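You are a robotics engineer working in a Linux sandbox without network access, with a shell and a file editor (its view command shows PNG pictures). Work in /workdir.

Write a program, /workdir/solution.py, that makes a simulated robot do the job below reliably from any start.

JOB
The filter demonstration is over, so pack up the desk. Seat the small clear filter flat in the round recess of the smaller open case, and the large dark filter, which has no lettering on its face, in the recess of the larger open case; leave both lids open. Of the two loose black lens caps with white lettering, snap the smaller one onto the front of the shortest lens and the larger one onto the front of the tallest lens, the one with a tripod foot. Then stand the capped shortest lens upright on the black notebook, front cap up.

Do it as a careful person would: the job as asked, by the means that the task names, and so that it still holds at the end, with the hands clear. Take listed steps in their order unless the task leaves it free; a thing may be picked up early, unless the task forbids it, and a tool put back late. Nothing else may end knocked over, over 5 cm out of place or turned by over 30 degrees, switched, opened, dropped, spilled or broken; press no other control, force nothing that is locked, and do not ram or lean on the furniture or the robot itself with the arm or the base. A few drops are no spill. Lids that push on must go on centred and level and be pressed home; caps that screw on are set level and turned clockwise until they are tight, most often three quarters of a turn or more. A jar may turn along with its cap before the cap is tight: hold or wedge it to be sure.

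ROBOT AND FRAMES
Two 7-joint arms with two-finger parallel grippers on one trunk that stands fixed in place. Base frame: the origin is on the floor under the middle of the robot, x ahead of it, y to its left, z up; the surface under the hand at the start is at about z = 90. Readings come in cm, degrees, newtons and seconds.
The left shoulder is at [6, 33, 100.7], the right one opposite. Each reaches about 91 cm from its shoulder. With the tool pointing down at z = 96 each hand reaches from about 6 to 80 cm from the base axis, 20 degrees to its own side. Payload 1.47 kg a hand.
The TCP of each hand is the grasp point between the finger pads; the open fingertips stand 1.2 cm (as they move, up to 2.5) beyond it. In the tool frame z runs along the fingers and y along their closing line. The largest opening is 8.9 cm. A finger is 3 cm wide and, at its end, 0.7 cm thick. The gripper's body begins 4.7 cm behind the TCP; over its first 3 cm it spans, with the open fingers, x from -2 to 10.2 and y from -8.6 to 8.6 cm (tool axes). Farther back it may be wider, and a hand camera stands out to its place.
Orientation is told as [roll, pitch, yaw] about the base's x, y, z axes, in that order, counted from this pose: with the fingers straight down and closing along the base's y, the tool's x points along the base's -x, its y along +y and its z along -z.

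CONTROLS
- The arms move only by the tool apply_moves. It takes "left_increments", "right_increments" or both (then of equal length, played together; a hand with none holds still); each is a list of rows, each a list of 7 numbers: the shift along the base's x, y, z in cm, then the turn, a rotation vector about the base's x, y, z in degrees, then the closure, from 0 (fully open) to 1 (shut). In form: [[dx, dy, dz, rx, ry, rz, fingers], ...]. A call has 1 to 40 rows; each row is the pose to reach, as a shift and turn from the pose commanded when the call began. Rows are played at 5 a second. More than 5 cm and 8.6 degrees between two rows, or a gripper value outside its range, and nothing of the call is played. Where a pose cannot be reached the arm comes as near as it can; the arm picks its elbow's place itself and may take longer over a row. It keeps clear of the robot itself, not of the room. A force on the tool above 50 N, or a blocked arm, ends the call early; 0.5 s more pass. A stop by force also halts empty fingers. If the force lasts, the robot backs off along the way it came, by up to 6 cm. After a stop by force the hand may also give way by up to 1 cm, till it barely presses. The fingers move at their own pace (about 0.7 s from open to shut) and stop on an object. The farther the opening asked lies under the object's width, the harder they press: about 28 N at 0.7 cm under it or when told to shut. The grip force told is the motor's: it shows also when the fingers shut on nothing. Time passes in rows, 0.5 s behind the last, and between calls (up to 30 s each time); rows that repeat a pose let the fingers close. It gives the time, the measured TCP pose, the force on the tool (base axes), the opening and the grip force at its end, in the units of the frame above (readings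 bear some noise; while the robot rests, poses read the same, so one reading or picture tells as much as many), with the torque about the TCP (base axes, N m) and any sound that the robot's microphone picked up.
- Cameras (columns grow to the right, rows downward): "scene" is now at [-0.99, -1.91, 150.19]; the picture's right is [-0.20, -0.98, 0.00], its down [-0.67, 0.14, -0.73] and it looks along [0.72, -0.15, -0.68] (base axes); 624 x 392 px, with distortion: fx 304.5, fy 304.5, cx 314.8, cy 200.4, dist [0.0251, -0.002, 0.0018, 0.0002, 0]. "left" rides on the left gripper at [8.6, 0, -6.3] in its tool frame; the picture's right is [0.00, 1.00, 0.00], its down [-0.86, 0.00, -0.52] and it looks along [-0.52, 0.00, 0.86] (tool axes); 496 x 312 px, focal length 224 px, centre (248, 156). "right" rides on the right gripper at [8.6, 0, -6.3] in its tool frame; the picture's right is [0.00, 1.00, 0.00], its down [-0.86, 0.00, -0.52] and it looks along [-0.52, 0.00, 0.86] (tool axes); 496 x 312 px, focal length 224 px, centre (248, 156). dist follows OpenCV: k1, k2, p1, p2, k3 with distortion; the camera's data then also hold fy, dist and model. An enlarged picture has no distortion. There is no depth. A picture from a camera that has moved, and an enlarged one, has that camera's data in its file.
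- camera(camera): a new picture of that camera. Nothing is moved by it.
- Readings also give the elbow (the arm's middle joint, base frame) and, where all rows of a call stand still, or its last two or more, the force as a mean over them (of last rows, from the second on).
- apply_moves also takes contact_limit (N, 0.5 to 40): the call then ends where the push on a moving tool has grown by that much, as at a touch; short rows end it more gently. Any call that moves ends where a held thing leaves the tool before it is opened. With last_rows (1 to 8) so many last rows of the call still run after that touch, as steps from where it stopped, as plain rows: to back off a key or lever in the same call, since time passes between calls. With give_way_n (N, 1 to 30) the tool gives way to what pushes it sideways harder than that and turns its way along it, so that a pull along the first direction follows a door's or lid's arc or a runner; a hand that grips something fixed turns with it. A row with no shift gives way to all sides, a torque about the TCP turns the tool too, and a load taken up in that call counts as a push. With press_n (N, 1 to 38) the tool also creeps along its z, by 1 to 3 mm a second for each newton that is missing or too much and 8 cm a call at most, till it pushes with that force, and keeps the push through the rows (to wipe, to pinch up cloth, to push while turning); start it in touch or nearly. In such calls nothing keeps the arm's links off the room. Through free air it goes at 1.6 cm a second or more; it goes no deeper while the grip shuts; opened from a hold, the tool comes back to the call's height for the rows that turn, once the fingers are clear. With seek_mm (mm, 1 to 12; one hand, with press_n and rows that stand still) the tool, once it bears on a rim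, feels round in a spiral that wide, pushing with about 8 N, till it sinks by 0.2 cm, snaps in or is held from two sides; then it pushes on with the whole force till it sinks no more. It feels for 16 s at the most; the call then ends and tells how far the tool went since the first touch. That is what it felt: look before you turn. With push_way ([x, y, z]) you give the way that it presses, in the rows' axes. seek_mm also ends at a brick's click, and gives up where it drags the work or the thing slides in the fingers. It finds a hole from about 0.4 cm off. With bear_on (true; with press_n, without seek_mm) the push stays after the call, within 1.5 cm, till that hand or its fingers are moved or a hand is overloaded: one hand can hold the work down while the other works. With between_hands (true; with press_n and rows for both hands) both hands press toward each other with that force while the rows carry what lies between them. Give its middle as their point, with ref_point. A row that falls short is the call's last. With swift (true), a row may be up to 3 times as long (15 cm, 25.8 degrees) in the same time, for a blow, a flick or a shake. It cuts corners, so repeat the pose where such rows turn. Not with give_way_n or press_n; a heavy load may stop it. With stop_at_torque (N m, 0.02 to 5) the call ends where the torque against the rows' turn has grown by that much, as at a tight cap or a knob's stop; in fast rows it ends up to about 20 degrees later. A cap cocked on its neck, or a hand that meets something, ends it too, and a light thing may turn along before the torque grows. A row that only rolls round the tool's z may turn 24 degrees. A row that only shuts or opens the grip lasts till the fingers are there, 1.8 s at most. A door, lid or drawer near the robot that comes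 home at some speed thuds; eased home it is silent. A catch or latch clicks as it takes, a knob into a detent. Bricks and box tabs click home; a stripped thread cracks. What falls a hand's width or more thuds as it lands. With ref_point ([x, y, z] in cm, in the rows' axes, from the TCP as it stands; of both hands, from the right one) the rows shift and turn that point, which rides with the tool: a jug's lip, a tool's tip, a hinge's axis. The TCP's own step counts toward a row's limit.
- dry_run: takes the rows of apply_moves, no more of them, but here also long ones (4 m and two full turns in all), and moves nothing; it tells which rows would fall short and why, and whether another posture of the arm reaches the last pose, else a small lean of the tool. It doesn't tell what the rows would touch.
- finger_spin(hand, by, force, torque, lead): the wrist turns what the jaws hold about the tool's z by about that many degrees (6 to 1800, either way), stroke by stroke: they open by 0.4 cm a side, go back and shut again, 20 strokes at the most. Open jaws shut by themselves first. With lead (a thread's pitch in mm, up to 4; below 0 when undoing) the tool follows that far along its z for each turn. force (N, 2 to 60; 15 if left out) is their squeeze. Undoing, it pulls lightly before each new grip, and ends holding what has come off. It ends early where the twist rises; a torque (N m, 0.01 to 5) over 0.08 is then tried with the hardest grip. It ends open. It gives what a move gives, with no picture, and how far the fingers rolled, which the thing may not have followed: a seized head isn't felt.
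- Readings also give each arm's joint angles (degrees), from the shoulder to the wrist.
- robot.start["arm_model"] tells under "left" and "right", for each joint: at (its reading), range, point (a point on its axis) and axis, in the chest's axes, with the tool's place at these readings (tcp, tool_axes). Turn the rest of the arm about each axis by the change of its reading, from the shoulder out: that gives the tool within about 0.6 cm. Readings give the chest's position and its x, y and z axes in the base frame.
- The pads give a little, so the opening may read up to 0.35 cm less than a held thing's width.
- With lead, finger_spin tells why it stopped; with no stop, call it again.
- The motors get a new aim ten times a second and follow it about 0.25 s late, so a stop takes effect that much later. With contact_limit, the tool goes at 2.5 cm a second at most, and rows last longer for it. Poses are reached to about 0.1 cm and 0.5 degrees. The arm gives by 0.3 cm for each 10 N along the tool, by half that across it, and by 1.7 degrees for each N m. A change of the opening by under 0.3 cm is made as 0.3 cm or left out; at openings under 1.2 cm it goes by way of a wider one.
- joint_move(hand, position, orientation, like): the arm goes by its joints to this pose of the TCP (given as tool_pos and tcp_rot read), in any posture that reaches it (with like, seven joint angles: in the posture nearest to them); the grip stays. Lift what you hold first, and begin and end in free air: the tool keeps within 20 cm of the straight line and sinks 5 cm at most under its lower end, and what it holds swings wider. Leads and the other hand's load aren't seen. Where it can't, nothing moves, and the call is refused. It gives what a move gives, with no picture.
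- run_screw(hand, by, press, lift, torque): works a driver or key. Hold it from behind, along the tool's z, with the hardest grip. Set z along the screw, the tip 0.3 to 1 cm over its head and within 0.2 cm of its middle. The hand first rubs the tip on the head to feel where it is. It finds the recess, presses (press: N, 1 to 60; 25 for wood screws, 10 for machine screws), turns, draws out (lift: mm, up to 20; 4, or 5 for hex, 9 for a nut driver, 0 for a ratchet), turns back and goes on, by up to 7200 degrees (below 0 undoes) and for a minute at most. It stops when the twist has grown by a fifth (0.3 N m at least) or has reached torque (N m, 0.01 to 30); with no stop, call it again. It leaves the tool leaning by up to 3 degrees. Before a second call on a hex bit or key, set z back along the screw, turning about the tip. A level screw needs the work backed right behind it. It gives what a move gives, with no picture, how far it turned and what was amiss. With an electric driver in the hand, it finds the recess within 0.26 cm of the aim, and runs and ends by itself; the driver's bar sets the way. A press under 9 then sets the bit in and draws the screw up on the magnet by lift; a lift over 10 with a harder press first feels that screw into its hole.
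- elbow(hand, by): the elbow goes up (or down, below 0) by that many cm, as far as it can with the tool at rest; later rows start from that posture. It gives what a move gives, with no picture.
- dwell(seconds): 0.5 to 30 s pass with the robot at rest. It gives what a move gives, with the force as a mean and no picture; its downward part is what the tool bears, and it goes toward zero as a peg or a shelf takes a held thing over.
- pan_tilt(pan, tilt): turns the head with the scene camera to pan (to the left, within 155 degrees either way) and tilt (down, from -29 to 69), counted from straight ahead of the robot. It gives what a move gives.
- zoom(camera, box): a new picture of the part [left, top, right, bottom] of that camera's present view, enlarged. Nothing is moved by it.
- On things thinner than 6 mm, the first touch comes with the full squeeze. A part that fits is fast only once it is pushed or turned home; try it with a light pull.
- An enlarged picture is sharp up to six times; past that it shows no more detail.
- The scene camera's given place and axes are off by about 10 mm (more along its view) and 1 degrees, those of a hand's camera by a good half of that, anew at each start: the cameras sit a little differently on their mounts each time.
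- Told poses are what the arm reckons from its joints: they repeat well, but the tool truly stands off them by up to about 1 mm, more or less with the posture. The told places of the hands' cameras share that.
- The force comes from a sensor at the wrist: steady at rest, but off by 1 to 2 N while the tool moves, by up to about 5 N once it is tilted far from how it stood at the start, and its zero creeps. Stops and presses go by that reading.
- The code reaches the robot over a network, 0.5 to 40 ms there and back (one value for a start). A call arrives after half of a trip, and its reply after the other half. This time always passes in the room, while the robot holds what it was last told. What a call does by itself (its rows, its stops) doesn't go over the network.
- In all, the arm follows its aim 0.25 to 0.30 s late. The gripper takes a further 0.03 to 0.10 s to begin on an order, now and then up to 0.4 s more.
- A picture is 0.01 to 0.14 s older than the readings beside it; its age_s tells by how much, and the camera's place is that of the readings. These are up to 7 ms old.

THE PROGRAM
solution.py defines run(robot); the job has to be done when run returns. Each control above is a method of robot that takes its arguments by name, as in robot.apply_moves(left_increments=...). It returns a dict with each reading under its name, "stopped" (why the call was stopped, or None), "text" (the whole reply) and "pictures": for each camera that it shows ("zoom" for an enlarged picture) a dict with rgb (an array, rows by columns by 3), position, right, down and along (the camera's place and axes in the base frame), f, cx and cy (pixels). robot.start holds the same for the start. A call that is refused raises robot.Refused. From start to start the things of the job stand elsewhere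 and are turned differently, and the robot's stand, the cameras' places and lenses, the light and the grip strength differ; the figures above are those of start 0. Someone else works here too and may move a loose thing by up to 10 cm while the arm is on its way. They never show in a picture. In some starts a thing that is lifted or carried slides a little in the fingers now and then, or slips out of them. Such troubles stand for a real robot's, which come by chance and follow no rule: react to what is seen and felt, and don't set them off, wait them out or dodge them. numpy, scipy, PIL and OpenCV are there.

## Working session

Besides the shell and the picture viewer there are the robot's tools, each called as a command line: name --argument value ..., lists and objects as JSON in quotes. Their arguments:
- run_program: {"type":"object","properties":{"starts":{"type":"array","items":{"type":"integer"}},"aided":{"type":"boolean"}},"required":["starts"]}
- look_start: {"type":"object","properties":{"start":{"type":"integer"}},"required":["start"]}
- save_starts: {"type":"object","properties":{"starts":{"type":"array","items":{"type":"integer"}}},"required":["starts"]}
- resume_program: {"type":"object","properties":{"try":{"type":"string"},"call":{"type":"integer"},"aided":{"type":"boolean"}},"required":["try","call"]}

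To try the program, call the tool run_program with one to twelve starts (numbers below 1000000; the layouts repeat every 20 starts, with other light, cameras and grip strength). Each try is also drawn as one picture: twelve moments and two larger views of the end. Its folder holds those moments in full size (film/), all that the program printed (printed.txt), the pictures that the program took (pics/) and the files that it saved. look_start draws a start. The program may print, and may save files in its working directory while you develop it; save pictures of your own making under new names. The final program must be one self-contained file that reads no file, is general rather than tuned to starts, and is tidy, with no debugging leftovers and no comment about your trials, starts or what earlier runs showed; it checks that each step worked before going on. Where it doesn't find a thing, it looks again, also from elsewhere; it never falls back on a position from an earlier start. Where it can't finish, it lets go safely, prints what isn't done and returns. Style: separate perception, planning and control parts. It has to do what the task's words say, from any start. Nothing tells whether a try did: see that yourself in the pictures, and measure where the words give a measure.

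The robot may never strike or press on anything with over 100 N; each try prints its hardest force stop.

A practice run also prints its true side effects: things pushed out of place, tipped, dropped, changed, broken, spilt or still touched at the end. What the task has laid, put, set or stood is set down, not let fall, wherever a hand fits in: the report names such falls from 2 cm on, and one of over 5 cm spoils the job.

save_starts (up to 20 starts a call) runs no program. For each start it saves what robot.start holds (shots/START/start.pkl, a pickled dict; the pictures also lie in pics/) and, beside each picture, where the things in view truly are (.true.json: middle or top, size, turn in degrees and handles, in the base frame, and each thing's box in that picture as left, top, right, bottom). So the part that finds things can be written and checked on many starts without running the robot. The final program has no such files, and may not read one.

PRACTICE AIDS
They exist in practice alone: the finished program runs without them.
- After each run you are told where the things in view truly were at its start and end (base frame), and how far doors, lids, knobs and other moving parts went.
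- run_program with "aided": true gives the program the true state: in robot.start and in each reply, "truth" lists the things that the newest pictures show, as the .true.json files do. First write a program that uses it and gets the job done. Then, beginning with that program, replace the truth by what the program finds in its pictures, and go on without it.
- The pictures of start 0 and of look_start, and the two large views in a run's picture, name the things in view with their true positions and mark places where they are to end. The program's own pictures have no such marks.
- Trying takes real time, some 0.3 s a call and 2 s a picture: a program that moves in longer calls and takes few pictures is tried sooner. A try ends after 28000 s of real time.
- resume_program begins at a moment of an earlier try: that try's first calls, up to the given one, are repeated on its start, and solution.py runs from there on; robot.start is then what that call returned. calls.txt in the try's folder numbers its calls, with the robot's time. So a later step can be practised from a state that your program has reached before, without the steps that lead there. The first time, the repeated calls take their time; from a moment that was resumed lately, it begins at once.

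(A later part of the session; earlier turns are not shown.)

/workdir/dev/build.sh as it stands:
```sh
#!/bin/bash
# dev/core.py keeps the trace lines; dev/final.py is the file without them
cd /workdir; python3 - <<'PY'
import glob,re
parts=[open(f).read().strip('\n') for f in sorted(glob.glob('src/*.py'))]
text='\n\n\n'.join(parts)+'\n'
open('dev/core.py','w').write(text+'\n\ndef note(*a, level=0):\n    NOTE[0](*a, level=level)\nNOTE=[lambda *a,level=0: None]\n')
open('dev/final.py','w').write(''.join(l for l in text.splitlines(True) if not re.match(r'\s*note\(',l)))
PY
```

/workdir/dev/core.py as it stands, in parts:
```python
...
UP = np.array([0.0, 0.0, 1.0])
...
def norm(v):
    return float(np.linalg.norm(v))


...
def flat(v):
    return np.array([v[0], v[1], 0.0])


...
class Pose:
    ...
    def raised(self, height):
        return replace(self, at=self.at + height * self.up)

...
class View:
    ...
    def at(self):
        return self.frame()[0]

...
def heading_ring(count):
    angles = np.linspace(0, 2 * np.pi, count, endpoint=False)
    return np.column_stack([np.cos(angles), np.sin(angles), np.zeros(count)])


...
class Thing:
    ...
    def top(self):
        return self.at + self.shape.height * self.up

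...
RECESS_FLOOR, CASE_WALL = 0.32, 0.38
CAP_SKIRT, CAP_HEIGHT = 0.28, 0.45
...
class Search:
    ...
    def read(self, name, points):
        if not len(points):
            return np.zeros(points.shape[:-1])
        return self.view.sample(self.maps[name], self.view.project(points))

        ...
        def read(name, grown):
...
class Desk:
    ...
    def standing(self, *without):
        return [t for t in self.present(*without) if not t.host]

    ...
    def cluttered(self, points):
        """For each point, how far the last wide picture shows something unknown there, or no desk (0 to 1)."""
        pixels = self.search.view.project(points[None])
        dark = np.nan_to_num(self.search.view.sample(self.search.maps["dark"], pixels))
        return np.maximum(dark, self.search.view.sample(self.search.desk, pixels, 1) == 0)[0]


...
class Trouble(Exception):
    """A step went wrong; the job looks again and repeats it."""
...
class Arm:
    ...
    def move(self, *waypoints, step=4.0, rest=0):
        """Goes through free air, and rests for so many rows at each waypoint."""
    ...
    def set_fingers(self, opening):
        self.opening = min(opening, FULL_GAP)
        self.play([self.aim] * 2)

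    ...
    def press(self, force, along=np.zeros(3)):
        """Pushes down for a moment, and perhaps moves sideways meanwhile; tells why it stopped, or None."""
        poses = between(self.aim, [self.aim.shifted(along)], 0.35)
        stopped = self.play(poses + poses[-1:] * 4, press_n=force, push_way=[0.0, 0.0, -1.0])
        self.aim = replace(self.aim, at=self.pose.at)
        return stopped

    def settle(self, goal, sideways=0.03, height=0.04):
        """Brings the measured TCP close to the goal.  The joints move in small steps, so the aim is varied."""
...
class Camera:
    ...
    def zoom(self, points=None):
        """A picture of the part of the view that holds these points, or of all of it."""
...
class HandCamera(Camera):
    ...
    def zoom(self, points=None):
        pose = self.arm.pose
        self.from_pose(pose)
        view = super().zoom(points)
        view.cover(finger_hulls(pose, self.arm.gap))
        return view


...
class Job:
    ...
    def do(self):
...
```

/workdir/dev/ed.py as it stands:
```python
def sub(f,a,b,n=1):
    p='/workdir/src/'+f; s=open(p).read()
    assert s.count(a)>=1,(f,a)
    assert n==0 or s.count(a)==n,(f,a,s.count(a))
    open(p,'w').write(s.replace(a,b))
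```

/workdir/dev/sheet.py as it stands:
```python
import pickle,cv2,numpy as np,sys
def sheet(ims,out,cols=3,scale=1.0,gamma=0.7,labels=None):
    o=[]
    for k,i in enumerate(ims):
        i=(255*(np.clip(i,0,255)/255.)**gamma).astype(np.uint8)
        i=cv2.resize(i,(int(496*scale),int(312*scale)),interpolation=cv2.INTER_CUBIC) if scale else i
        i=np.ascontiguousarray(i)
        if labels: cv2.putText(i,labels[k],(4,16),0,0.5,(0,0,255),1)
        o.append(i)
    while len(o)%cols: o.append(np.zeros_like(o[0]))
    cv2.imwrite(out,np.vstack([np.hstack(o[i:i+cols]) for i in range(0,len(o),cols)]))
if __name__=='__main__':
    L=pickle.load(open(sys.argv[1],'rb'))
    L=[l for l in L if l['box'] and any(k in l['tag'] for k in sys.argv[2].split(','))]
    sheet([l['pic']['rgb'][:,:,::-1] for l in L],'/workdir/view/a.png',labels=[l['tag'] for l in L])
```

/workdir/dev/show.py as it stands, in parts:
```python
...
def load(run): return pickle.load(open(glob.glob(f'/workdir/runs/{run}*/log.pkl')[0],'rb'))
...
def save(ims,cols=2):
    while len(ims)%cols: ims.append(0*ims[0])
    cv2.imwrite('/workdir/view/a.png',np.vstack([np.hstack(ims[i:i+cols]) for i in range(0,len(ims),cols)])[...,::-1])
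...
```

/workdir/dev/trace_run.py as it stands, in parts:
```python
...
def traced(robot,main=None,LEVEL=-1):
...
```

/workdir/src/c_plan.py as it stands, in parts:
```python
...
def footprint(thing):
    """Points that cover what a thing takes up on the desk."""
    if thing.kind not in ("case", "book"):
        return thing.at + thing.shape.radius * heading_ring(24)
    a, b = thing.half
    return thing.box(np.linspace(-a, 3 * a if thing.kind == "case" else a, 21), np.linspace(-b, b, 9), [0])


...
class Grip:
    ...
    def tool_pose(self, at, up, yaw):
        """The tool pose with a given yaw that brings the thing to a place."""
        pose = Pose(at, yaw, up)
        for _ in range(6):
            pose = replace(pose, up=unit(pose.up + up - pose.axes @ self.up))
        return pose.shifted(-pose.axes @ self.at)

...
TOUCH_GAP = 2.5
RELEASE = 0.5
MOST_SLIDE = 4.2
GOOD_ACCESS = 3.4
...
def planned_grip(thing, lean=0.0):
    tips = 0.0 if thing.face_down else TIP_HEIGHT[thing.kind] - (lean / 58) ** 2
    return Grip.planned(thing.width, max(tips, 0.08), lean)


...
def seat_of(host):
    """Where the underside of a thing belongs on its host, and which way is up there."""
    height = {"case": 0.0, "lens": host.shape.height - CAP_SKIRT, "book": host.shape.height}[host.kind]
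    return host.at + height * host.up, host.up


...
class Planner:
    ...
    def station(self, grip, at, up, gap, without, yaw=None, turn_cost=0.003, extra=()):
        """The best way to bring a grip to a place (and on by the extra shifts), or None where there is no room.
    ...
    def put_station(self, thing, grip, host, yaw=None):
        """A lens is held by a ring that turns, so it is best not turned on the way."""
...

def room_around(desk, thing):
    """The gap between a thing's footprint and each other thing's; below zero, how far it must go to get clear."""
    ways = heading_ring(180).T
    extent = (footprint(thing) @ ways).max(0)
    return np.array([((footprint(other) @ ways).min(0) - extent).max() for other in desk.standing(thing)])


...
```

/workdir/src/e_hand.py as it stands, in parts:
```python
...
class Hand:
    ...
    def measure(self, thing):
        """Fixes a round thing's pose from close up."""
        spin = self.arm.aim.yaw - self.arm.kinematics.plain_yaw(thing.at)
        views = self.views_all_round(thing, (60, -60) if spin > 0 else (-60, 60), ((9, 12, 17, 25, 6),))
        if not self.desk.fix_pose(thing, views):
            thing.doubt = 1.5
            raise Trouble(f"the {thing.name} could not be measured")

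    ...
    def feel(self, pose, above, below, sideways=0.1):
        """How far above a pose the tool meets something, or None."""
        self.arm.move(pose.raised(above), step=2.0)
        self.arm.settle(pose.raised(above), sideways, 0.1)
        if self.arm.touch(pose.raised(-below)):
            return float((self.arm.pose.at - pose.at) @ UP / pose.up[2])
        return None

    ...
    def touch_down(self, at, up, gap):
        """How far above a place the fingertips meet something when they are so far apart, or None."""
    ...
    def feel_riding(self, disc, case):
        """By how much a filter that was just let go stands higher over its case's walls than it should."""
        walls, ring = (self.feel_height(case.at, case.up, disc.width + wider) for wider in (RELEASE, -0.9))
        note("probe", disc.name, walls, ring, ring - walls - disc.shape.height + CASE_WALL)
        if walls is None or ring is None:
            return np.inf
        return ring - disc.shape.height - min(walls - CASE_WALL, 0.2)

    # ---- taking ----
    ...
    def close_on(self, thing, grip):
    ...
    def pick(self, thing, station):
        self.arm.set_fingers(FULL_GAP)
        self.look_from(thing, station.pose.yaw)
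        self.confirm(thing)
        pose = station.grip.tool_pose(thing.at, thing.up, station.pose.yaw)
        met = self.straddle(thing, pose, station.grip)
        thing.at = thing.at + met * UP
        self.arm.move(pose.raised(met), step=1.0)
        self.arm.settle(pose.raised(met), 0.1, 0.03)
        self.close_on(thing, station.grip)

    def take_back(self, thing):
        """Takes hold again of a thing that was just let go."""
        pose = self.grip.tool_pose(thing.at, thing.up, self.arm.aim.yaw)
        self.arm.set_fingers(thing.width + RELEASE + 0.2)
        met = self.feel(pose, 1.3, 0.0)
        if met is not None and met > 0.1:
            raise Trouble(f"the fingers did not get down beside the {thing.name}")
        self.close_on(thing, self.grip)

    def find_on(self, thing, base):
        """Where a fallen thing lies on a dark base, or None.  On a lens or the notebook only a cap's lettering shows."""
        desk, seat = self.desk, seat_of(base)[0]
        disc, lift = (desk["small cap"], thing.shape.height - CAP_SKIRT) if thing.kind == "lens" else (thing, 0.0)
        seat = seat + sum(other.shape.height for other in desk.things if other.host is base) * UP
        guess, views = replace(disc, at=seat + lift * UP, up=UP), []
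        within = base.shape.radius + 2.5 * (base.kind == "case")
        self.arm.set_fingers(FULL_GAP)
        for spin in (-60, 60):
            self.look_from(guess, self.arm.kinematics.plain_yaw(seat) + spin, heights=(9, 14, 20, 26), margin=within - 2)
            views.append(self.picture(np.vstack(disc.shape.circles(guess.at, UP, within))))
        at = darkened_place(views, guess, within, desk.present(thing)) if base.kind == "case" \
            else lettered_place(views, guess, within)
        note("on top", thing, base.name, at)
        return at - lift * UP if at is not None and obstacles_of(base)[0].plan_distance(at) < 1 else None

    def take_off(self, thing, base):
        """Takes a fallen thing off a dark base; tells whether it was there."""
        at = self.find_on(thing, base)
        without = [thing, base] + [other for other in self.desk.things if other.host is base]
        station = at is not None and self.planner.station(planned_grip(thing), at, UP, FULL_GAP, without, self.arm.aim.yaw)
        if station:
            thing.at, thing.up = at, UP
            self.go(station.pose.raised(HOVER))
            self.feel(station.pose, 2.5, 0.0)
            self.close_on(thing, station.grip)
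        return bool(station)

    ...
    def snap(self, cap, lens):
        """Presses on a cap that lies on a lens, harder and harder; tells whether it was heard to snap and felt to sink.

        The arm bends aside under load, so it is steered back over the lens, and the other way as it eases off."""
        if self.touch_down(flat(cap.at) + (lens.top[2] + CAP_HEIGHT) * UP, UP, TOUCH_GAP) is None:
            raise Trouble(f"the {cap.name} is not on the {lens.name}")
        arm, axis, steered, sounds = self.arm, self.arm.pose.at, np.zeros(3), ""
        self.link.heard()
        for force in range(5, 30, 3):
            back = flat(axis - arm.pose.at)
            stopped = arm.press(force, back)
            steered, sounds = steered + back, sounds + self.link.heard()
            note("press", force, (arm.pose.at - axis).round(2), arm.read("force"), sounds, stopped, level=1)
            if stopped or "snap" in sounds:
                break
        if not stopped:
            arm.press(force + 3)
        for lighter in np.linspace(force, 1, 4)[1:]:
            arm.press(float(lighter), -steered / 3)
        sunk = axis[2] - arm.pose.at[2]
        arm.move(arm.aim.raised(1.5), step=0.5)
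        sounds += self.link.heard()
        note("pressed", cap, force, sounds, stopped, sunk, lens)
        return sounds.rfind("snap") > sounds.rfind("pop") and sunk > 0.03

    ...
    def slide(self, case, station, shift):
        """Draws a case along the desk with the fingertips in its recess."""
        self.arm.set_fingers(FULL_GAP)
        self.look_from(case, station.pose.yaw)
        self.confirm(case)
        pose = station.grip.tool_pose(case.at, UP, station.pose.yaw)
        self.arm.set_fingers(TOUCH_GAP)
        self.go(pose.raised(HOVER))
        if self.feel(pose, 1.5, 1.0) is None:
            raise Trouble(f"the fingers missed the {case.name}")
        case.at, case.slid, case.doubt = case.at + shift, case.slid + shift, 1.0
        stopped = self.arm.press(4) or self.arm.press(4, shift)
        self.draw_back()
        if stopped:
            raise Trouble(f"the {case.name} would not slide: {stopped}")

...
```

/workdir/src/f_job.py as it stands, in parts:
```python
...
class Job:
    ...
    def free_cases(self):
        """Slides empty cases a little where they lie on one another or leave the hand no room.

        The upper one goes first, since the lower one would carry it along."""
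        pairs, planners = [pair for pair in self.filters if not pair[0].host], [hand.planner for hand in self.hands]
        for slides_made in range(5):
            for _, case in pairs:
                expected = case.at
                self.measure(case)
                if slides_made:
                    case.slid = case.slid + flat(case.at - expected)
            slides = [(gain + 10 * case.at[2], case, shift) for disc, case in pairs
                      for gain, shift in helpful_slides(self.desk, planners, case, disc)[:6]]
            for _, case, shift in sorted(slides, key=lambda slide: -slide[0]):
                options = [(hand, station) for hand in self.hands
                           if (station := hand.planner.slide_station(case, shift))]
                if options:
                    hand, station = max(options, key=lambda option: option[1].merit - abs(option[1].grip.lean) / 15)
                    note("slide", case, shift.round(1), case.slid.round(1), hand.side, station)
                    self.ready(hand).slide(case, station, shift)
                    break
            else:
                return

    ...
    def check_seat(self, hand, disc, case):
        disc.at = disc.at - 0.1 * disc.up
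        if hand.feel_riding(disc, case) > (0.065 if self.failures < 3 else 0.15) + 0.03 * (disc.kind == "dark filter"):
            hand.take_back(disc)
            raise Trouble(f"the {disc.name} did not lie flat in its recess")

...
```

```bash
cd /workdir; grep -E "gripped|press |touch down" runs/040*99/trace.txt | sed -n '/#95/p' | cut -c1-150; grep -E "gripped" runs/040*99/trace.txt runs/040*98/trace.txt | cut -d: -f2 | cut -c1-150;  grep -E "touches|#67 " runs/040*87/trace.txt | cut -c1-330 | head -12;  grep -E "touches" runs/040*9[89]/trace.txt | cut -d: -f2| cut -c1-330
```

```text
1034s #95 touch down 0.14 0.13 -0.06
1036s #95 press 5 [0. 0. 0.] [-0.2 -0.3  4.4]  None
1037s #95 press 8 [ 0.    0.   -0.01] [-0.4 -0.2  8.8]  None
1039s #95 press 11 [ 0.   -0.01 -0.02] [-0.6 -0.2 11.7]  None
1040s #95 press 14 [-0.01 -0.02 -0.02] [-0.2 -0.2 13.2]  None
1042s #95 press 17 [ 0.03 -0.03 -0.05] [-0.7 -0.2 17.2]  None
1044s #95 press 20 [-0.06  0.02 -0.12] [ 0.4 -1.2 19.6] snap None
1059s #95 gripped large cap left 7.03 1.4
235s #33 gripped dark filter right 7.56 16.2
441s #56 gripped clear filter left 5.92 26.9
502s #57 gripped clear filter left 5.88 27.5
616s #70 gripped clear filter left 5.96 27.7
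759s #78 gripped dark filter right 7.56 16.2
865s #86 gripped small cap right 6.05 22.5
983s #94 gripped large cap left 7.92 23.0
1059s #95 gripped large cap left 7.03 1.4
1083s #97 gripped large cap left 7.92 22.5
1167s #107 gripped large cap left 7.92 23.0
1232s #108 gripped large cap left 7.08 1.8
1260s #110 gripped large cap left 7.92 27.3
1360s #120 gripped large cap left 7.92 22.2
1432s #121 gripped large cap left 7.83 24.2
1502s #128 gripped large cap left 7.92 22.3
1603s #134 gripped short lens right 7.43 24.7
366s #51 gripped clear filter right 5.88 27.4
422s #52 gripped clear filter right 5.11 0.7
448s #54 gripped clear filter right 5.11 0.3
474s #56 gripped clear filter right 5.11 0.8
502s #58 gripped clear filter right 5.08 0.5
528s #60 gripped clear filter right 5.11 0.3
554s #62 gripped clear filter right 5.11 0.4
580s #64 gripped clear filter right 5.11 0.4
607s #66 gripped clear filter right 5.08 0.2
660s #73 gripped dark filter right 7.73 27.7
728s #74 gripped dark filter right 7.56 25.6
756s #76 gripped dark filter right 7.91 24.4
1159s #148 gripped small cap right 5.98 23.0
1277s #156 gripped large cap left 7.91 27.4
1377s #162 gripped short lens right 7.38 24.6
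476s #67 confirmed small case [71.3 13.9 t5 z90.0 y-41.0] (0.06,0.05,90.84 t5.0 s1.00 v0.66)
476s #67 go left [((69.4), (13.4), (96.7), 194), ((71.0), (13.6), (96.7), 194), ((71.0), (13.6), (96.7), 194)]
478s #67    true-grip [ 0.    0.01 -0.03] tilt 5
479s #67 settled 0 [0.05 0.04 0.04]
482s #67 settled 0 [-0.01  0.03 -0.03]
491s #67 settled 5 [-0.05  0.03  0.  ]
496s #67 settled 0 [ 0.03 -0.01 -0.04]
501s #67 settled 0 [ 0.03 -0.01 -0.08]
504s #67 TROUBLE the clear filter does not meet the small case where it should
505s #67 go left [((66.7), (7.5), (95.9), 205), ((53.9), (7.8), (95.9), 202)]
508s #67 settled 0 [ 0.01 -0.07 -0.05]
518s #67 put down clear filter [53.9 7.8 t0 z90.0 y-110.0] [53.9  7.9 90. ] 0.02
398s #52 touches clear filter [[0.01, 0.02, 0.07], [-0.09, -0.11, 0.18], [0.13, -0.04, 0.15], [-0.0, 0.1, 0.16], [-0.05, 0.09, 0.17]] -> [0.01 0.02 0.07]
693s #74 touches dark filter [[0.01, -0.03, -0.04], [-0.07, -0.08, 0.02], [0.05, -0.09, 0.01], [0.11, 0.03, 0.02], [-0.01, 0.15, 0.0]] -> [ 0.01 -0.03 -0.04]
1188s #149 touches small cap [[-0.01, 0.03, 0.16], [-0.22, 0.1, 0.15], [-0.07, -0.27, 0.26], [0.23, -0.08, 0.28], [0.03, 0.18, 0.27]] -> [-0.11  0.06  0.15]
1307s #157 touches large cap [[-0.03, 0.02, 0.09], [-0.16, 0.16, 0.23], [-0.17, -0.21, 0.28], [0.17, -0.13, 0.23], [0.12, 0.23, 0.23]] -> [-0.03  0.02  0.09]
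471s #57 touches clear filter [[0.03, -0.02, 0.04], [-0.11, -0.0, 0.09], [0.0, -0.13, 0.12], [0.1, 0.05, 0.08], [0.0, 0.12, 0.1]] -> [ 0.03 -0.02  0.04]
677s #71 touches clear filter [[0.0, -0.04, 0.03], [-0.16, -0.01, 0.04], [-0.01, -0.08, 0.05], [0.16, -0.0, 0.06], [-0.02, 0.14, 0.04], [-0.23, -0.04, 0.06], [-0.17, -0.21, 0.09], [0.09, -0.21, 0.07], [0.19, -0.17, 0.24], [0.23, 0.03, 0.23], [0.15, 0.18, 0.25], [-0.04, 0.23, 0.27], [-0.16, 0.15, 0.25]] -> [-0.04 -0.01  0.05]
791s #79 touches dark filter [[0.0, 0.07, 0.12], [-0.1, -0.1, 0.12], [0.02, -0.13, 0.15], [0.14, 0.12, 0.12], [-0.05, 0.09, 0.03]] -> [-0.05  0.09  0.03]
894s #87 touches small cap [[-0.02, -0.04, 0.14], [-0.09, -0.14, 0.17], [0.22, -0.16, 0.26], [0.14, 0.17, 0.27], [-0.23, 0.07, 0.27]] -> [-0.06 -0.09  0.15]
1013s #95 touches large cap [[-0.03, -0.04, 0.15], [-0.18, 0.16, 0.27], [-0.11, -0.16, 0.26], [0.21, -0.13, 0.18], [0.21, 0.22, 0.31]] -> [ 0.09 -0.09  0.16]
1197s #108 touches large cap [[0.03, -0.01, 0.17], [-0.21, -0.14, 0.25], [0.16, -0.22, 0.28], [0.2, 0.19, 0.3], [-0.06, 0.11, 0.17]] -> [-0.01  0.05  0.17]
1391s #121 touches large cap [[-0.02, -0.01, 0.14], [-0.17, -0.05, 0.15], [0.14, -0.21, 0.26], [0.17, 0.17, 0.27], [-0.08, 0.1, 0.34]] -> [-0.1  -0.03  0.14]
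1533s #129 touches large cap [[-0.02, -0.04, 0.1], [-0.11, 0.2, 0.23], [-0.27, -0.12, 0.24], [0.24, -0.24, 0.25], [0.21, 0.19, 0.22]] -> [-0.02 -0.04  0.1 ]
```

```bash
cd /workdir; sed -n '/#52 touches/,/#56 gripped/p' runs/040*98/trace.txt | cut -c1-200 | head -32; grep -E "desk touch|desk height" runs/040*98/trace.txt; awk '$2>410 && $2<452' runs/040*98/calls.txt | cut -c1-220 | head -5; head -3 runs/040*98/calls.txt | cut -c1-200
```

```text
398s #52 touches clear filter [[0.01, 0.02, 0.07], [-0.09, -0.11, 0.18], [0.13, -0.04, 0.15], [-0.0, 0.1, 0.16], [-0.05, 0.09, 0.17]] -> [0.01 0.02 0.07]
399s #52 settled 2 [-0.02  0.    0.01]
400s #52 settled 0 [-0.02  0.    0.02]
404s #52 settled 0 [0.05 0.03 0.1 ]
407s #52 touch down 0.35 0.33 -0.04
411s #52 settled 0 [ 0.08 -0.    0.02]
413s #52 touch down 0.70 0.69 -0.04
415s #52 probe clear filter 0.33 0.69 0.07
417s #52 settled 0 [-0.05 -0.04 -0.  ]
422s #52 gripped clear filter right 5.11 0.7
423s #52 TROUBLE the fingers missed the clear filter
427s #52 go right [((64.5), (-5.5), (100.0), 235), ((62.8), (-4.4), (100.0), 145), ((62.8), (-4.4), (100.0), 145)]
432s #53 go right [((62.8), (-4.4), (100.0), 145), ((64.2), (-7.5), (100.0), 265), ((64.2), (-7.5), (100.0), 265)]
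437s #54 darkened 0.42 [64.35 -5.36 90.65]
437s #54 on top clear filter [64.2 -5.3 t0 z90.3 y-89.0] small case [64.34691304 -5.36402291 90.31617132]
437s #54 go right [((64.2), (-7.5), (100.0), 265), ((64.3), (-5.4), (100.0), 265), ((64.3), (-5.4), (96.2), 265)]
440s #54 settled 0 [-0.03 -0.   -0.03]
448s #54 gripped clear filter right 5.11 0.3
449s #54 TROUBLE the fingers missed the clear filter
452s #54 go right [((64.4), (-5.4), (100.0), 265), ((62.8), (-4.4), (100.0), 145), ((62.8), (-4.4), (100.0), 145)]
458s #55 go right [((62.8), (-4.4), (100.0), 145), ((64.2), (-7.5), (100.0), 265), ((64.2), (-7.5), (100.0), 265)]
464s #56 darkened 0.31 [64.17 -5.36 90.65]
464s #56 on top clear filter [64.0 -5.3 t0 z90.3 y-91.0] small case [64.18691304 -5.35735625 90.31617132]
464s #56 go right [((64.2), (-7.5), (100.0), 265), ((64.2), (-5.4), (100.0), 265), ((64.2), (-5.4), (96.2), 265)]
467s #56 settled 0 [ 0.02  0.01 -0.01]
474s #56 gripped clear filter right 5.11 0.8
57s #2 desk height 89.97
363s #51 desk touch -0.11
657s #73 desk touch -0.12
1157s #148 desk touch -0.08
1274s #156 desk touch 0.02
236 410.5 s apply_moves
237 411.3 s apply_moves
238 413.4 s apply_moves
239 414.6 s apply_moves
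240 415.8 s apply_moves
1 3.4 s joint_move
2 5.5 s joint_move
3 8.9 s joint_move
```

```bash
cd /workdir; grep -E "measured (small|large) case|yaw (small|large) case|slide|TROUBLE" runs/040*87/trace.txt | cut -c1-150; cd dev; python3 - <<'EOF'
from show import *
L=load('040_start87')
ims=[cv2.resize(np.asarray(L[i]['pic']['rgb']),(620,390)) for i in (32,42,44,66)]
save(ims)
EOF
```

```text
252s #35 measured small case [72.5 11.3 t5 z90.0 y-43.0] (0.13,0.12,90.80 t0.9 s0.92 v1.00) (0.07,0.06,90.35 t0.0 s0.41 v1.00)
252s #35 yaw small case [72.5 11.3 t5 z90.0 y-43.0] 224.00
270s #38 measured large case [58.9 -3.1 t3 z90.0 y91.0] (0.10,0.09,90.70 t2.9 s0.93 v1.00) (0.06,0.06,90.35 t0.0 s0.49 v1.00)
270s #38 yaw large case [58.9 -3.1 t3 z90.0 y91.0] 0.00
270s #38 slide small case [72.5 11.3 t5 z90.0 y-43.0] [-1.1  2.8  0. ] [0. 0. 0.] left (merit 3.68 yaw 202 lean 15)
320s #42 measured small case [71.3 13.9 t5 z90.0 y-41.0] (0.04,0.04,90.88 t4.9 s0.93 v1.00) (-0.12,-0.04,90.34 t0.0 s0.23 v1.00)
320s #42 yaw small case [71.3 13.9 t5 z90.0 y-41.0] 224.00
337s #45 measured large case [58.3 -2.6 t2 z90.0 y98.0] (0.01,0.06,90.68 t2.1 s0.91 v1.00) (-0.02,0.06,90.35 t0.0 s0.49 v1.00)
337s #45 yaw large case [58.3 -2.6 t2 z90.0 y98.0] 0.00
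359s #48 measured small case [71.3 13.9 t5 z90.0 y-41.0] (0.06,0.04,90.82 t4.8 s0.91 v1.00) (-0.07,-0.01,90.34 t0.0 s0.39 v1.00)
359s #48 yaw small case [71.3 13.9 t5 z90.0 y-41.0] 224.00
381s #53 TROUBLE the clear filter has been moved
398s #56 measured small case [71.3 13.9 t5 z90.0 y-41.0] (0.04,0.03,90.81 t4.7 s0.88 v1.00) (-0.09,-0.02,90.34 t0.0 s0.36 v1.00)
398s #56 yaw small case [71.3 13.9 t5 z90.0 y-41.0] 224.00
415s #59 measured large case [58.3 -2.6 t2 z90.0 y98.0] (0.01,0.07,90.67 t2.0 s0.90 v1.00) (-0.01,0.12,90.34 t0.0 s0.40 v1.00)
415s #59 yaw large case [58.3 -2.6 t2 z90.0 y98.0] 0.00
438s #62 measured small case [71.3 13.9 t5 z90.0 y-41.0] (0.06,0.01,90.85 t5.0 s0.94 v1.00) (-0.09,-0.05,90.34 t0.0 s0.24 v1.00)
438s #62 yaw small case [71.3 13.9 t5 z90.0 y-41.0] 224.00
504s #67 TROUBLE the clear filter does not meet the small case where it should
537s #70 measured small case [71.3 13.9 t0 z90.0 y-41.0] (0.01,0.07,90.45 t0.8 s0.89 v1.00) (-0.00,0.08,90.37 t0.0 s0.89 v1.00)
537s #70 yaw small case [71.3 13.9 t0 z90.0 y-41.0] 224.00
561s #73 measured large case [58.1 -2.9 t0 z90.0 y97.0] (-0.10,-0.01,90.39 t0.2 s1.00 v1.00) (-0.10,-0.01,90.37 t0.0 s1.00 v1.00)
561s #73 yaw large case [58.1 -2.9 t0 z90.0 y97.0] 0.00
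586s #76 measured small case [71.3 13.9 t0 z90.0 y-41.0] (0.03,0.07,90.49 t0.3 s0.88 v1.00) (0.00,0.07,90.36 t0.0 s0.88 v1.00)
586s #76 yaw small case [71.3 13.9 t0 z90.0 y-41.0] 224.00
717s #84 measured large case [58.1 -2.9 t0 z90.0 y97.0] (0.02,0.04,90.46 t0.3 s0.90 v1.00) (0.01,0.04,90.37 t0.0 s0.91 v1.00)
717s #84 yaw large case [58.1 -2.9 t0 z90.0 y97.0] 0.00
```

View /workdir/view/a.png

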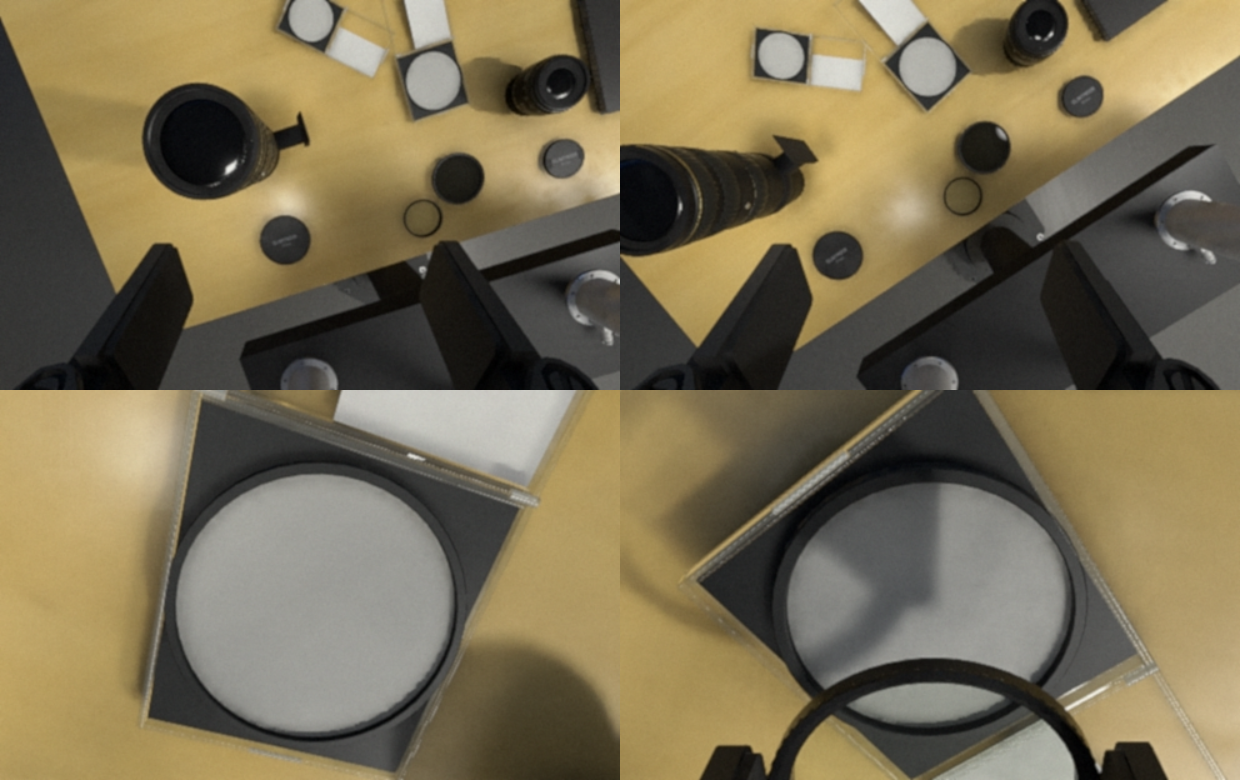

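```bash
cd /workdir/dev; cat > /tmp/e4.py <<'EOF'
from ed import sub
sub('e_hand.py','''        if self.touch_down(flat(cap.at) + (lens.top[2] + CAP_HEIGHT) * UP, UP, TOUCH_GAP) is None:
            raise Trouble(f"the {cap.name} is not on the {lens.name}")
''','''        cap.at, cap.up = flat(cap.at) + seat_of(lens)[0][2] * UP, UP
        met = self.touch_down(cap.top, UP, TOUCH_GAP)
        if met is None:
            raise Trouble(f"the {cap.name} is not on the {lens.name}")
''')
sub('e_hand.py','''            arm.press(force + 3)
        for lighter in np.linspace(force, 1, 4)[1:]:
            arm.press(float(lighter), -steered / 3)
        sunk = axis[2] - arm.pose.at[2]
''','''            arm.press(force + 3)
        sunk = axis[2] - arm.pose.at[2]
        cap.at = cap.at + (met - sunk - 0.1) * UP
        for lighter in np.linspace(force, 1, 4)[1:]:
            arm.press(float(lighter), -steered / 3)
''')
sub('e_hand.py','''            return np.inf
        return ring''','''            return np.inf
        disc.at = disc.at + ((case.at - disc.at) @ case.up + min(ring - disc.shape.height, walls - CASE_WALL)) * case.up
        return ring''')
sub('e_hand.py','''        thing.at = thing.at + met * UP
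        self.arm.move(pose.raised(met), step=1.0)
        self.arm.settle(pose.raised(met), 0.1, 0.03)
        self.close_on(thing, station.grip)
''','''        thing.at = thing.at + met * UP
        self.arm.move(pose.raised(met), step=1.0)
        self.arm.settle(pose.raised(met), 0.1, 0.03)
        self.close_on(thing, station.grip)

    def reach_down(self, thing, grip, yaw, above):
        """Takes a thing that lies on another; the fingers stop where they meet that one."""
        thing.at = thing.at + self.offset * UP
        pose = grip.tool_pose(thing.at, thing.up, yaw)
        if self.feel(pose, above, 0.0) is None:
            self.arm.settle(pose, 0.1, 0.03)
        self.close_on(thing, grip)
''')
s=open('/workdir/src/e_hand.py').read()
a=s.index('        pose = self.grip.tool_pose(thing.at, thing.up, self.arm.aim.yaw)\n        self.arm.set_fingers(thing.width + RELEASE + 0.2)'); b=s.index('    def find_on(')
s=s[:a]+'''        self.arm.set_fingers(thing.width + RELEASE + 0.2)
        self.reach_down(thing, planned_grip(thing, self.grip.lean), self.arm.aim.yaw, 1.3)

'''+s[b:]
open('/workdir/src/e_hand.py','w').write(s)
sub('e_hand.py','''            self.feel(station.pose, 2.5, 0.0)
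            self.close_on(thing, station.grip)
''','''            self.reach_down(thing, station.grip, station.pose.yaw, 2.5)
''')
sub('f_job.py','''        disc.at = disc.at - 0.1 * disc.up
        if hand.feel_riding(disc, case) > (0.065 if self.failures < 3 else 0.15) + 0.03 * (disc.kind == "dark filter"):
''','''        if hand.feel_riding(disc, case) > (0.095 if self.failures < 4 else 0.15):
''')
sub('f_job.py','''                expected = case.at
                self.measure(case)
''','''                expected, case.doubt = case.at, max(case.doubt, 1.0)
                self.measure(case)
''')
sub('e_hand.py','''        case.at, case.slid, case.doubt = case.at + shift, case.slid + shift, 1.0
''','''        case.at, case.slid, case.doubt = case.at + shift, case.slid + shift, 1.0
''')
s=open('/workdir/src/c_plan.py').read()
a=s.index('def room_around(desk, thing):')
s=s[:a]+'''def gaps(thing, others):
    """The gap between a thing's footprint and each other one's; below zero, how far it must go to get clear."""
    ways = heading_ring(180).T
    extent = (footprint(thing) @ ways).max(0)
    return np.array([((footprint(other) @ ways).min(0) - extent).max() for other in others])


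def helpful_slides(desk, planners, case, disc):
    """Shifts that give a case more room, to lie flat or for the hand, as (gain, shift), the best first.

    It stays within a few cm of where it was and bumps into nothing."""
    others = desk.standing(case)
    twin = [other for other in others if other.kind == "case"]
    apart = gaps(case, twin).min(initial=9.0)
    crowded = apart < 3 and not all(map(desk.lies_flat, twin + [case]))

    def worth(moved):
        stations = [planner.put_station(disc, planned_grip(disc), moved) for planner in planners]
        access = max((min(station.merit, GOOD_ACCESS) for station in stations if station), default=-2.0)
        return access + (gaps(moved, twin).min(initial=max(apart, 0) + 2) if crowded else 0.0)

    now, least, options = worth(case), np.minimum(gaps(case, others) - 0.1, 0.4), []
    if now > GOOD_ACCESS - 0.6 and not crowded:
        return []
    for length, way in product((1.5, 3.0, MOST_SLIDE), heading_ring(16)):
        shift = length * way
        path = [replace(case, at=case.at + share * shift) for share in (0.5, 1.0)]
        if norm(case.slid + shift) < MOST_SLIDE + 0.01 and all((gaps(step, others) >= least).all() for step in path) \\
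                and desk.cluttered(footprint(path[-1])).mean() < 0.1:
            options.append((worth(path[-1]) - now - 0.05 * length, shift))
    return sorted((option for option in options if option[0] > 0.4), key=lambda option: -option[0])
'''
open('/workdir/src/c_plan.py','w').write(s)
EOF
PYTHONPATH=. python3 /tmp/e4.py && bash build.sh && python3 -c "import final"; sed -n '/def feel_riding/,/def straddle/p' ../src/e_hand.py
```

```text
    def feel_riding(self, disc, case):
        """By how much a filter that was just let go stands higher over its case's walls than it should."""
        walls, ring = (self.feel_height(case.at, case.up, disc.width + wider) for wider in (RELEASE, -0.9))
        note("probe", disc.name, walls, ring, ring - walls - disc.shape.height + CASE_WALL)
        if walls is None or ring is None:
            return np.inf
        disc.at = disc.at + ((case.at - disc.at) @ case.up + min(ring - disc.shape.height, walls - CASE_WALL)) * case.up
        return ring - disc.shape.height - min(walls - CASE_WALL, 0.2)

    # ---- taking ----

    def straddle(self, thing, pose, grip):
```

```bash
cd /workdir/dev; cat > /tmp/e5.py <<'EOF'
from ed import sub
sub('e_hand.py','''        disc.at = disc.at + ((case.at - disc.at) @ case.up + min(ring - disc.shape.height, walls - CASE_WALL)) * case.up
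''','''        disc.at, disc.up = case.at + min(ring - disc.shape.height, walls - CASE_WALL) * case.up, case.up
''')
sub('e_hand.py','(met - sunk - 0.1) * UP','(met - sunk) * UP')
EOF
PYTHONPATH=. python3 /tmp/e5.py && bash build.sh && python3 -c "import final"
cat > exp_back.py <<'EOF'
"""practice main: the checks fail on purpose once or twice, to try taking things back"""
from trace_run import *
def main(rec):
    J=core.Job(rec); D=J.desk; H=core.Hand; n={}
    fr,sn,cs=H.feel_riding,H.snap,core.Job.check_stand
    def count(t): n[t.name]=n.get(t.name,0)+1; return n[t.name]
    def riding(self,disc,case):
        r=fr(self,disc,case); k=count(disc)
        if k==2: raise Trouble('test: left in the case')
        return 1.0 if k==1 else r
    def snap(self,cap,lens):
        k=count(cap)
        if k>2: return sn(self,cap,lens)
        cap.at=flat(cap.at)+seat_of(lens)[0][2]*UP; cap.up=UP
        met=self.touch_down(cap.top,UP,TOUCH_GAP); cap.at=cap.at+met*UP; self.arm.move(self.arm.aim.raised(1.5),step=.5)
        if k==2: raise Trouble('test: left on the lens')
        return False
    H.feel_riding,H.snap=riding,snap
    J.do(); J.head.zoom()
EOF
cat > ../solution.py <<'EOF'
import sys; sys.path.insert(0,'/workdir/dev')
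from trace_run import traced
from exp_back import main
def run(robot): traced(robot,main)
EOF
```

```text
(no output)
```

run_program --starts '[98,87,86,88]' --aided true

```text
start 98: the program ran to its end; ended at 2690 s after 1669 calls; force stops 0; side effects: none; picture: runs/041_start98/film.png
truly, at the start (base frame, cm): 58mm UV filter middle [42.0, 0.7, 90.3], turned -147.0 degrees; 58mm UV filter case top [64.4, -5.5, 90.3], turned -176.0 degrees; 77mm polarizing filter middle [39.0, -13.0, 90.2], turned -90.0 degrees; 77mm polarizing filter case top [54.0, -12.8, 90.6], turned 91.0 degrees; standard prime lens middle [48.0, -26.0, 93.6], turned -90.0 degrees; telephoto zoom lens middle [52.0, 15.0, 101.5], turned -90.0 degrees; standard prime rear cap middle [48.0, -26.0, 90.7], turned -90.0 degrees; notebook middle [52.0, -43.0, 90.6], turned -90.0 degrees; telephoto lens focus ring middle [52.0, 15.0, 107.3], turned to 0.0 degrees (shut 0.0, open 110.0); telephoto lens zoom ring middle [52.0, 15.0, 102.5], turned to 0.0 degrees (shut 0.0, open 80.0); tripod collar middle [52.0, 13.6, 97.2], turned to 0.0 degrees (shut 0.0, open 90.0); telephoto zoom front cap middle [38.0, 15.0, 90.4], turned -90.0 degrees; 77mm polarizer ring middle [39.0, -13.0, 90.6], turned to -0.0 degrees (shut 0.0, open 360.0); telephoto zoom rear cap middle [52.0, 15.0, 90.7], turned -90.0 degrees; standard lens focus ring middle [48.0, -26.0, 94.9], turned to 0.0 degrees (shut 0.0, open 110.0)
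truly, at the end (base frame, cm): 58mm UV filter middle [64.4, -5.6, 90.7], turned -60.0 degrees; 58mm UV filter case top [64.4, -5.5, 90.3], turned -176.0 degrees; 77mm polarizing filter middle [52.8, -16.8, 90.5], turned -73.0 degrees; 77mm polarizing filter case top [52.8, -16.7, 90.3], turned 92.0 degrees; standard prime lens middle [52.0, -43.0, 94.9], turned -91.0 degrees; telephoto zoom lens middle [52.0, 14.9, 101.5], turned -90.0 degrees; standard prime rear cap middle [52.0, -43.0, 92.0], turned -91.0 degrees; notebook middle [52.0, -43.0, 90.6], turned -90.0 degrees
truly, parts that move: telephoto lens focus ring turns from 0 (shut) to 110 (open) degrees: 0 at the start, 0 to 0 on the way, 0 at the end; telephoto lens zoom ring turns from 0 (shut) to 80 (open) degrees: 0 at the start, 0 to 0 on the way, 0 at the end; tripod collar turns from 0 (shut) to 90 (open) degrees: 0 at the start, 0 to 0 on the way, 0 at the end; 77mm polarizer ring turns from 0 (shut) to 360 (open) degrees: -0 at the start, -0 to 5.1 on the way, 5.1 at the end; standard lens focus ring turns from 0 (shut) to 110 (open) degrees: 0 at the start, 0 to 0 on the way, 0 at the end; 77mm polarizing filter case lid turns from 0 (shut) to 175 (open) degrees: 175 at the start, 161.9 to 175 on the way, 175 at the end; 58mm UV filter case lid turns from 0 (shut) to 175 (open) degrees: 175 at the start, 175 to 175 on the way, 175 at the end; 58mm polarizing filter case lid turns from 0 (shut) to 175 (open) degrees: -0 at the start, -0 to -0 on the way, -0 at the end
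cpu 50 pics 233

start 87: the program ran to its end; ended at 2465 s after 1553 calls; force stops 0; side effects: none; picture: runs/041_start87/film.png
truly, at the start (base frame, cm): 58mm UV filter middle [39.7, 3.7, 90.3], turned -165.0 degrees; 58mm UV filter case top [72.5, 11.3, 90.7], turned -43.0 degrees; 77mm polarizing filter middle [44.0, -3.0, 90.2], turned -90.0 degrees; 77mm polarizing filter case top [58.9, -3.1, 90.6], turned 91.0 degrees; standard prime lens middle [53.0, -16.0, 93.6], turned -90.0 degrees; telephoto zoom lens middle [57.0, 25.0, 101.5], turned -90.0 degrees; standard prime rear cap middle [53.0, -16.0, 90.7], turned -90.0 degrees; notebook middle [57.0, -33.0, 90.6], turned -90.0 degrees; telephoto lens focus ring middle [57.0, 25.0, 107.3], turned to 0.0 degrees (shut 0.0, open 110.0); telephoto lens zoom ring middle [57.0, 25.0, 102.5], turned to 0.0 degrees (shut 0.0, open 80.0); standard lens focus ring middle [53.0, -16.0, 94.9], turned to 0.0 degrees (shut 0.0, open 110.0); standard prime front cap middle [42.0, -19.0, 90.4], turned -90.0 degrees; tripod collar middle [57.0, 23.6, 97.2], turned to 0.0 degrees (shut 0.0, open 90.0); telephoto zoom front cap middle [43.0, 25.0, 90.4], turned -90.0 degrees; 77mm polarizer ring middle [44.0, -3.0, 90.6], turned to 0.0 degrees (shut 0.0, open 360.0); telephoto zoom rear cap middle [57.0, 25.0, 90.7], turned -90.0 degrees
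truly, at the end (base frame, cm): 58mm UV filter middle [71.1, 15.2, 90.7], turned -107.0 degrees; 58mm UV filter case top [71.2, 15.1, 90.3], turned -39.0 degrees; 77mm polarizing filter middle [58.3, -2.2, 90.5], turned -11.0 degrees; 77mm polarizing filter case top [58.3, -2.3, 90.3], turned 97.0 degrees; standard prime lens middle [57.0, -33.1, 94.9], turned -91.0 degrees; telephoto zoom lens middle [57.0, 25.0, 101.5], turned -90.0 degrees; standard prime rear cap middle [57.0, -33.1, 92.0], turned -91.0 degrees; notebook middle [57.0, -33.0, 90.6], turned -90.0 degrees
truly, parts that move: telephoto lens focus ring turns from 0 (shut) to 110 (open) degrees: 0 at the start, 0 to 0 on the way, 0 at the end; telephoto lens zoom ring turns from 0 (shut) to 80 (open) degrees: 0 at the start, 0 to 0 on the way, 0 at the end; standard lens focus ring turns from 0 (shut) to 110 (open) degrees: 0 at the start, 0 to 0 on the way, 0 at the end; tripod collar turns from 0 (shut) to 90 (open) degrees: 0 at the start, 0 to 0 on the way, 0 at the end; 77mm polarizer ring turns from 0 (shut) to 360 (open) degrees: 0 at the start, -0.2 to 1.1 on the way, 1 at the end; 58mm UV filter case lid turns from 0 (shut) to 175 (open) degrees: 175 at the start, 174.8 to 175 on the way, 175 at the end; 77mm polarizing filter case lid turns from 0 (shut) to 175 (open) degrees: 175 at the start, 175 to 175 on the way, 175 at the end; 58mm neutral density filter case lid turns from 0 (shut) to 175 (open) degrees: -0 at the start, -0 to -0 on the way, -0 at the end
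cpu 55 pics 200

start 86: the program ran to its end; ended at 2327 s after 1478 calls; force stops 0; side effects: tele cap tipped; tele cap on the floor; tele cap was dropped, not set down; picture: runs/041_start86/film.png
truly, at the start (base frame, cm): 58mm UV filter middle [39.4, 10.6, 90.3], turned 168.0 degrees; 58mm UV filter case top [62.4, 14.8, 90.3], turned 168.0 degrees; 77mm polarizing filter middle [39.0, -8.0, 90.2], turned -90.0 degrees; 77mm polarizing filter case top [54.0, -8.0, 90.3], turned 90.0 degrees; standard prime lens middle [48.0, -21.0, 93.6], turned -90.0 degrees; telephoto zoom lens middle [52.0, 20.0, 101.5], turned -90.0 degrees; standard prime rear cap middle [48.0, -21.0, 90.7], turned -90.0 degrees; notebook middle [52.0, -38.0, 90.6], turned -90.0 degrees; telephoto lens focus ring middle [52.0, 20.0, 107.3], turned to 0.0 degrees (shut 0.0, open 110.0); standard lens focus ring middle [48.0, -21.0, 94.9], turned to 0.0 degrees (shut 0.0, open 110.0); telephoto lens zoom ring middle [52.0, 20.0, 102.5], turned to 0.0 degrees (shut 0.0, open 80.0); standard prime front cap middle [37.0, -24.0, 90.4], turned -90.0 degrees; 77mm polarizer ring middle [39.0, -8.0, 90.6], turned to -0.0 degrees (shut 0.0, open 360.0); tripod collar middle [52.0, 18.6, 97.2], turned to 0.0 degrees (shut 0.0, open 90.0); telephoto zoom front cap middle [38.0, 20.0, 90.4], turned -90.0 degrees; 77mm polarizing filter case middle [54.0, -8.0, 90.4], turned 90.0 degrees
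truly, at the end (base frame, cm): 58mm UV filter middle [65.6, 14.6, 90.7], turned 80.0 degrees; 58mm UV filter case top [65.6, 14.6, 90.3], turned 168.0 degrees; 77mm polarizing filter middle [54.1, -8.0, 90.5], turned -68.0 degrees; 77mm polarizing filter case top [54.0, -8.0, 90.3], turned 90.0 degrees; standard prime lens middle [52.3, -37.9, 94.9], turned -92.0 degrees; telephoto zoom lens middle [52.0, 20.0, 101.5], turned -90.0 degrees; standard prime rear cap middle [52.3, -37.9, 92.0], turned -92.0 degrees; notebook middle [52.0, -38.0, 90.6], turned -90.0 degrees
truly, parts that move: telephoto lens focus ring turns from 0 (shut) to 110 (open) degrees: 0 at the start, 0 to 0 on the way, 0 at the end; standard lens focus ring turns from 0 (shut) to 110 (open) degrees: 0 at the start, 0 to 0 on the way, 0 at the end; telephoto lens zoom ring turns from 0 (shut) to 80 (open) degrees: 0 at the start, 0 to 0 on the way, 0 at the end; 77mm polarizer ring turns from 0 (shut) to 360 (open) degrees: -0 at the start, -0.9 to -0 on the way, -0.3 at the end; tripod collar turns from 0 (shut) to 90 (open) degrees: 0 at the start, 0 to 0 on the way, 0 at the end; 77mm polarizing filter case lid turns from 0 (shut) to 175 (open) degrees: 175 at the start, 175 to 175 on the way, 175 at the end; 58mm UV filter case lid turns from 0 (shut) to 175 (open) degrees: 175 at the start, 175 to 175 on the way, 175 at the end; 58mm neutral density filter case lid turns from 0 (shut) to 175 (open) degrees: -0 at the start, -0 to -0 on the way, -0 at the end
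Not done: putting the large cap on the tall lens; the left hand finds no clear way.
cpu 55 pics 218

start 88: the program ran to its end; ended at 2383 s after 1593 calls; force stops 0; side effects: none; picture: runs/041_start88/film.png
truly, at the start (base frame, cm): 58mm UV filter middle [38.0, 14.7, 90.3], turned 99.0 degrees; 58mm UV filter case top [67.1, 19.5, 90.3], turned 164.0 degrees; 77mm polarizing filter middle [34.0, -3.0, 90.2], turned -90.0 degrees; 77mm polarizing filter case top [49.0, -3.0, 90.3], turned 90.0 degrees; standard prime lens middle [43.0, -16.0, 93.6], turned -90.0 degrees; telephoto zoom lens middle [47.0, 25.0, 101.5], turned -90.0 degrees; standard prime rear cap middle [43.0, -16.0, 90.7], turned -90.0 degrees; notebook middle [47.0, -33.0, 90.6], turned -90.0 degrees; telephoto lens focus ring middle [47.0, 25.0, 107.3], turned to 0.0 degrees (shut 0.0, open 110.0); telephoto lens zoom ring middle [47.0, 25.0, 102.5], turned to 0.0 degrees (shut 0.0, open 80.0); tripod collar middle [47.0, 23.6, 97.2], turned to 0.0 degrees (shut 0.0, open 90.0); standard lens focus ring middle [43.0, -16.0, 94.9], turned to 0.0 degrees (shut 0.0, open 110.0); standard prime front cap middle [32.0, -19.0, 90.4], turned -90.0 degrees; telephoto zoom front cap middle [33.0, 25.0, 90.4], turned -90.0 degrees; telephoto zoom rear cap middle [47.0, 25.0, 90.7], turned -90.0 degrees; 77mm polarizer ring middle [34.0, -3.0, 90.6], turned to -0.0 degrees (shut 0.0, open 360.0)
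truly, at the end (base frame, cm): 58mm UV filter middle [67.1, 19.7, 90.7], turned -54.0 degrees; 58mm UV filter case top [67.1, 19.6, 90.3], turned 163.0 degrees; 77mm polarizing filter middle [49.1, -3.0, 90.5], turned -149.0 degrees; 77mm polarizing filter case top [49.1, -3.0, 90.3], turned 89.0 degrees; standard prime lens middle [47.3, -33.1, 94.9], turned -95.0 degrees; telephoto zoom lens middle [47.0, 24.9, 101.5], turned -90.0 degrees; standard prime rear cap middle [47.3, -33.1, 92.0], turned -95.0 degrees; notebook middle [47.0, -33.0, 90.6], turned -90.0 degrees
truly, parts that move: telephoto lens focus ring turns from 0 (shut) to 110 (open) degrees: 0 at the start, 0 to 0 on the way, 0 at the end; telephoto lens zoom ring turns from 0 (shut) to 80 (open) degrees: 0 at the start, 0 to 0 on the way, 0 at the end; tripod collar turns from 0 (shut) to 90 (open) degrees: 0 at the start, 0 to 0 on the way, 0 at the end; standard lens focus ring turns from 0 (shut) to 110 (open) degrees: 0 at the start, 0 to 0 on the way, 0 at the end; 77mm polarizer ring turns from 0 (shut) to 360 (open) degrees: -0 at the start, -2.4 to -0 on the way, -2.4 at the end; 77mm polarizing filter case lid turns from 0 (shut) to 175 (open) degrees: 175 at the start, 175 to 175 on the way, 175 at the end; 58mm neutral density filter case lid turns from 0 (shut) to 175 (open) degrees: -0 at the start, -0 to -0 on the way, -0 at the end; wide lens focus ring turns from 0 (shut) to 110 (open) degrees: 0 at the start, 0 to 0 on the way, 0 at the end
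cpu 38 pics 199
```

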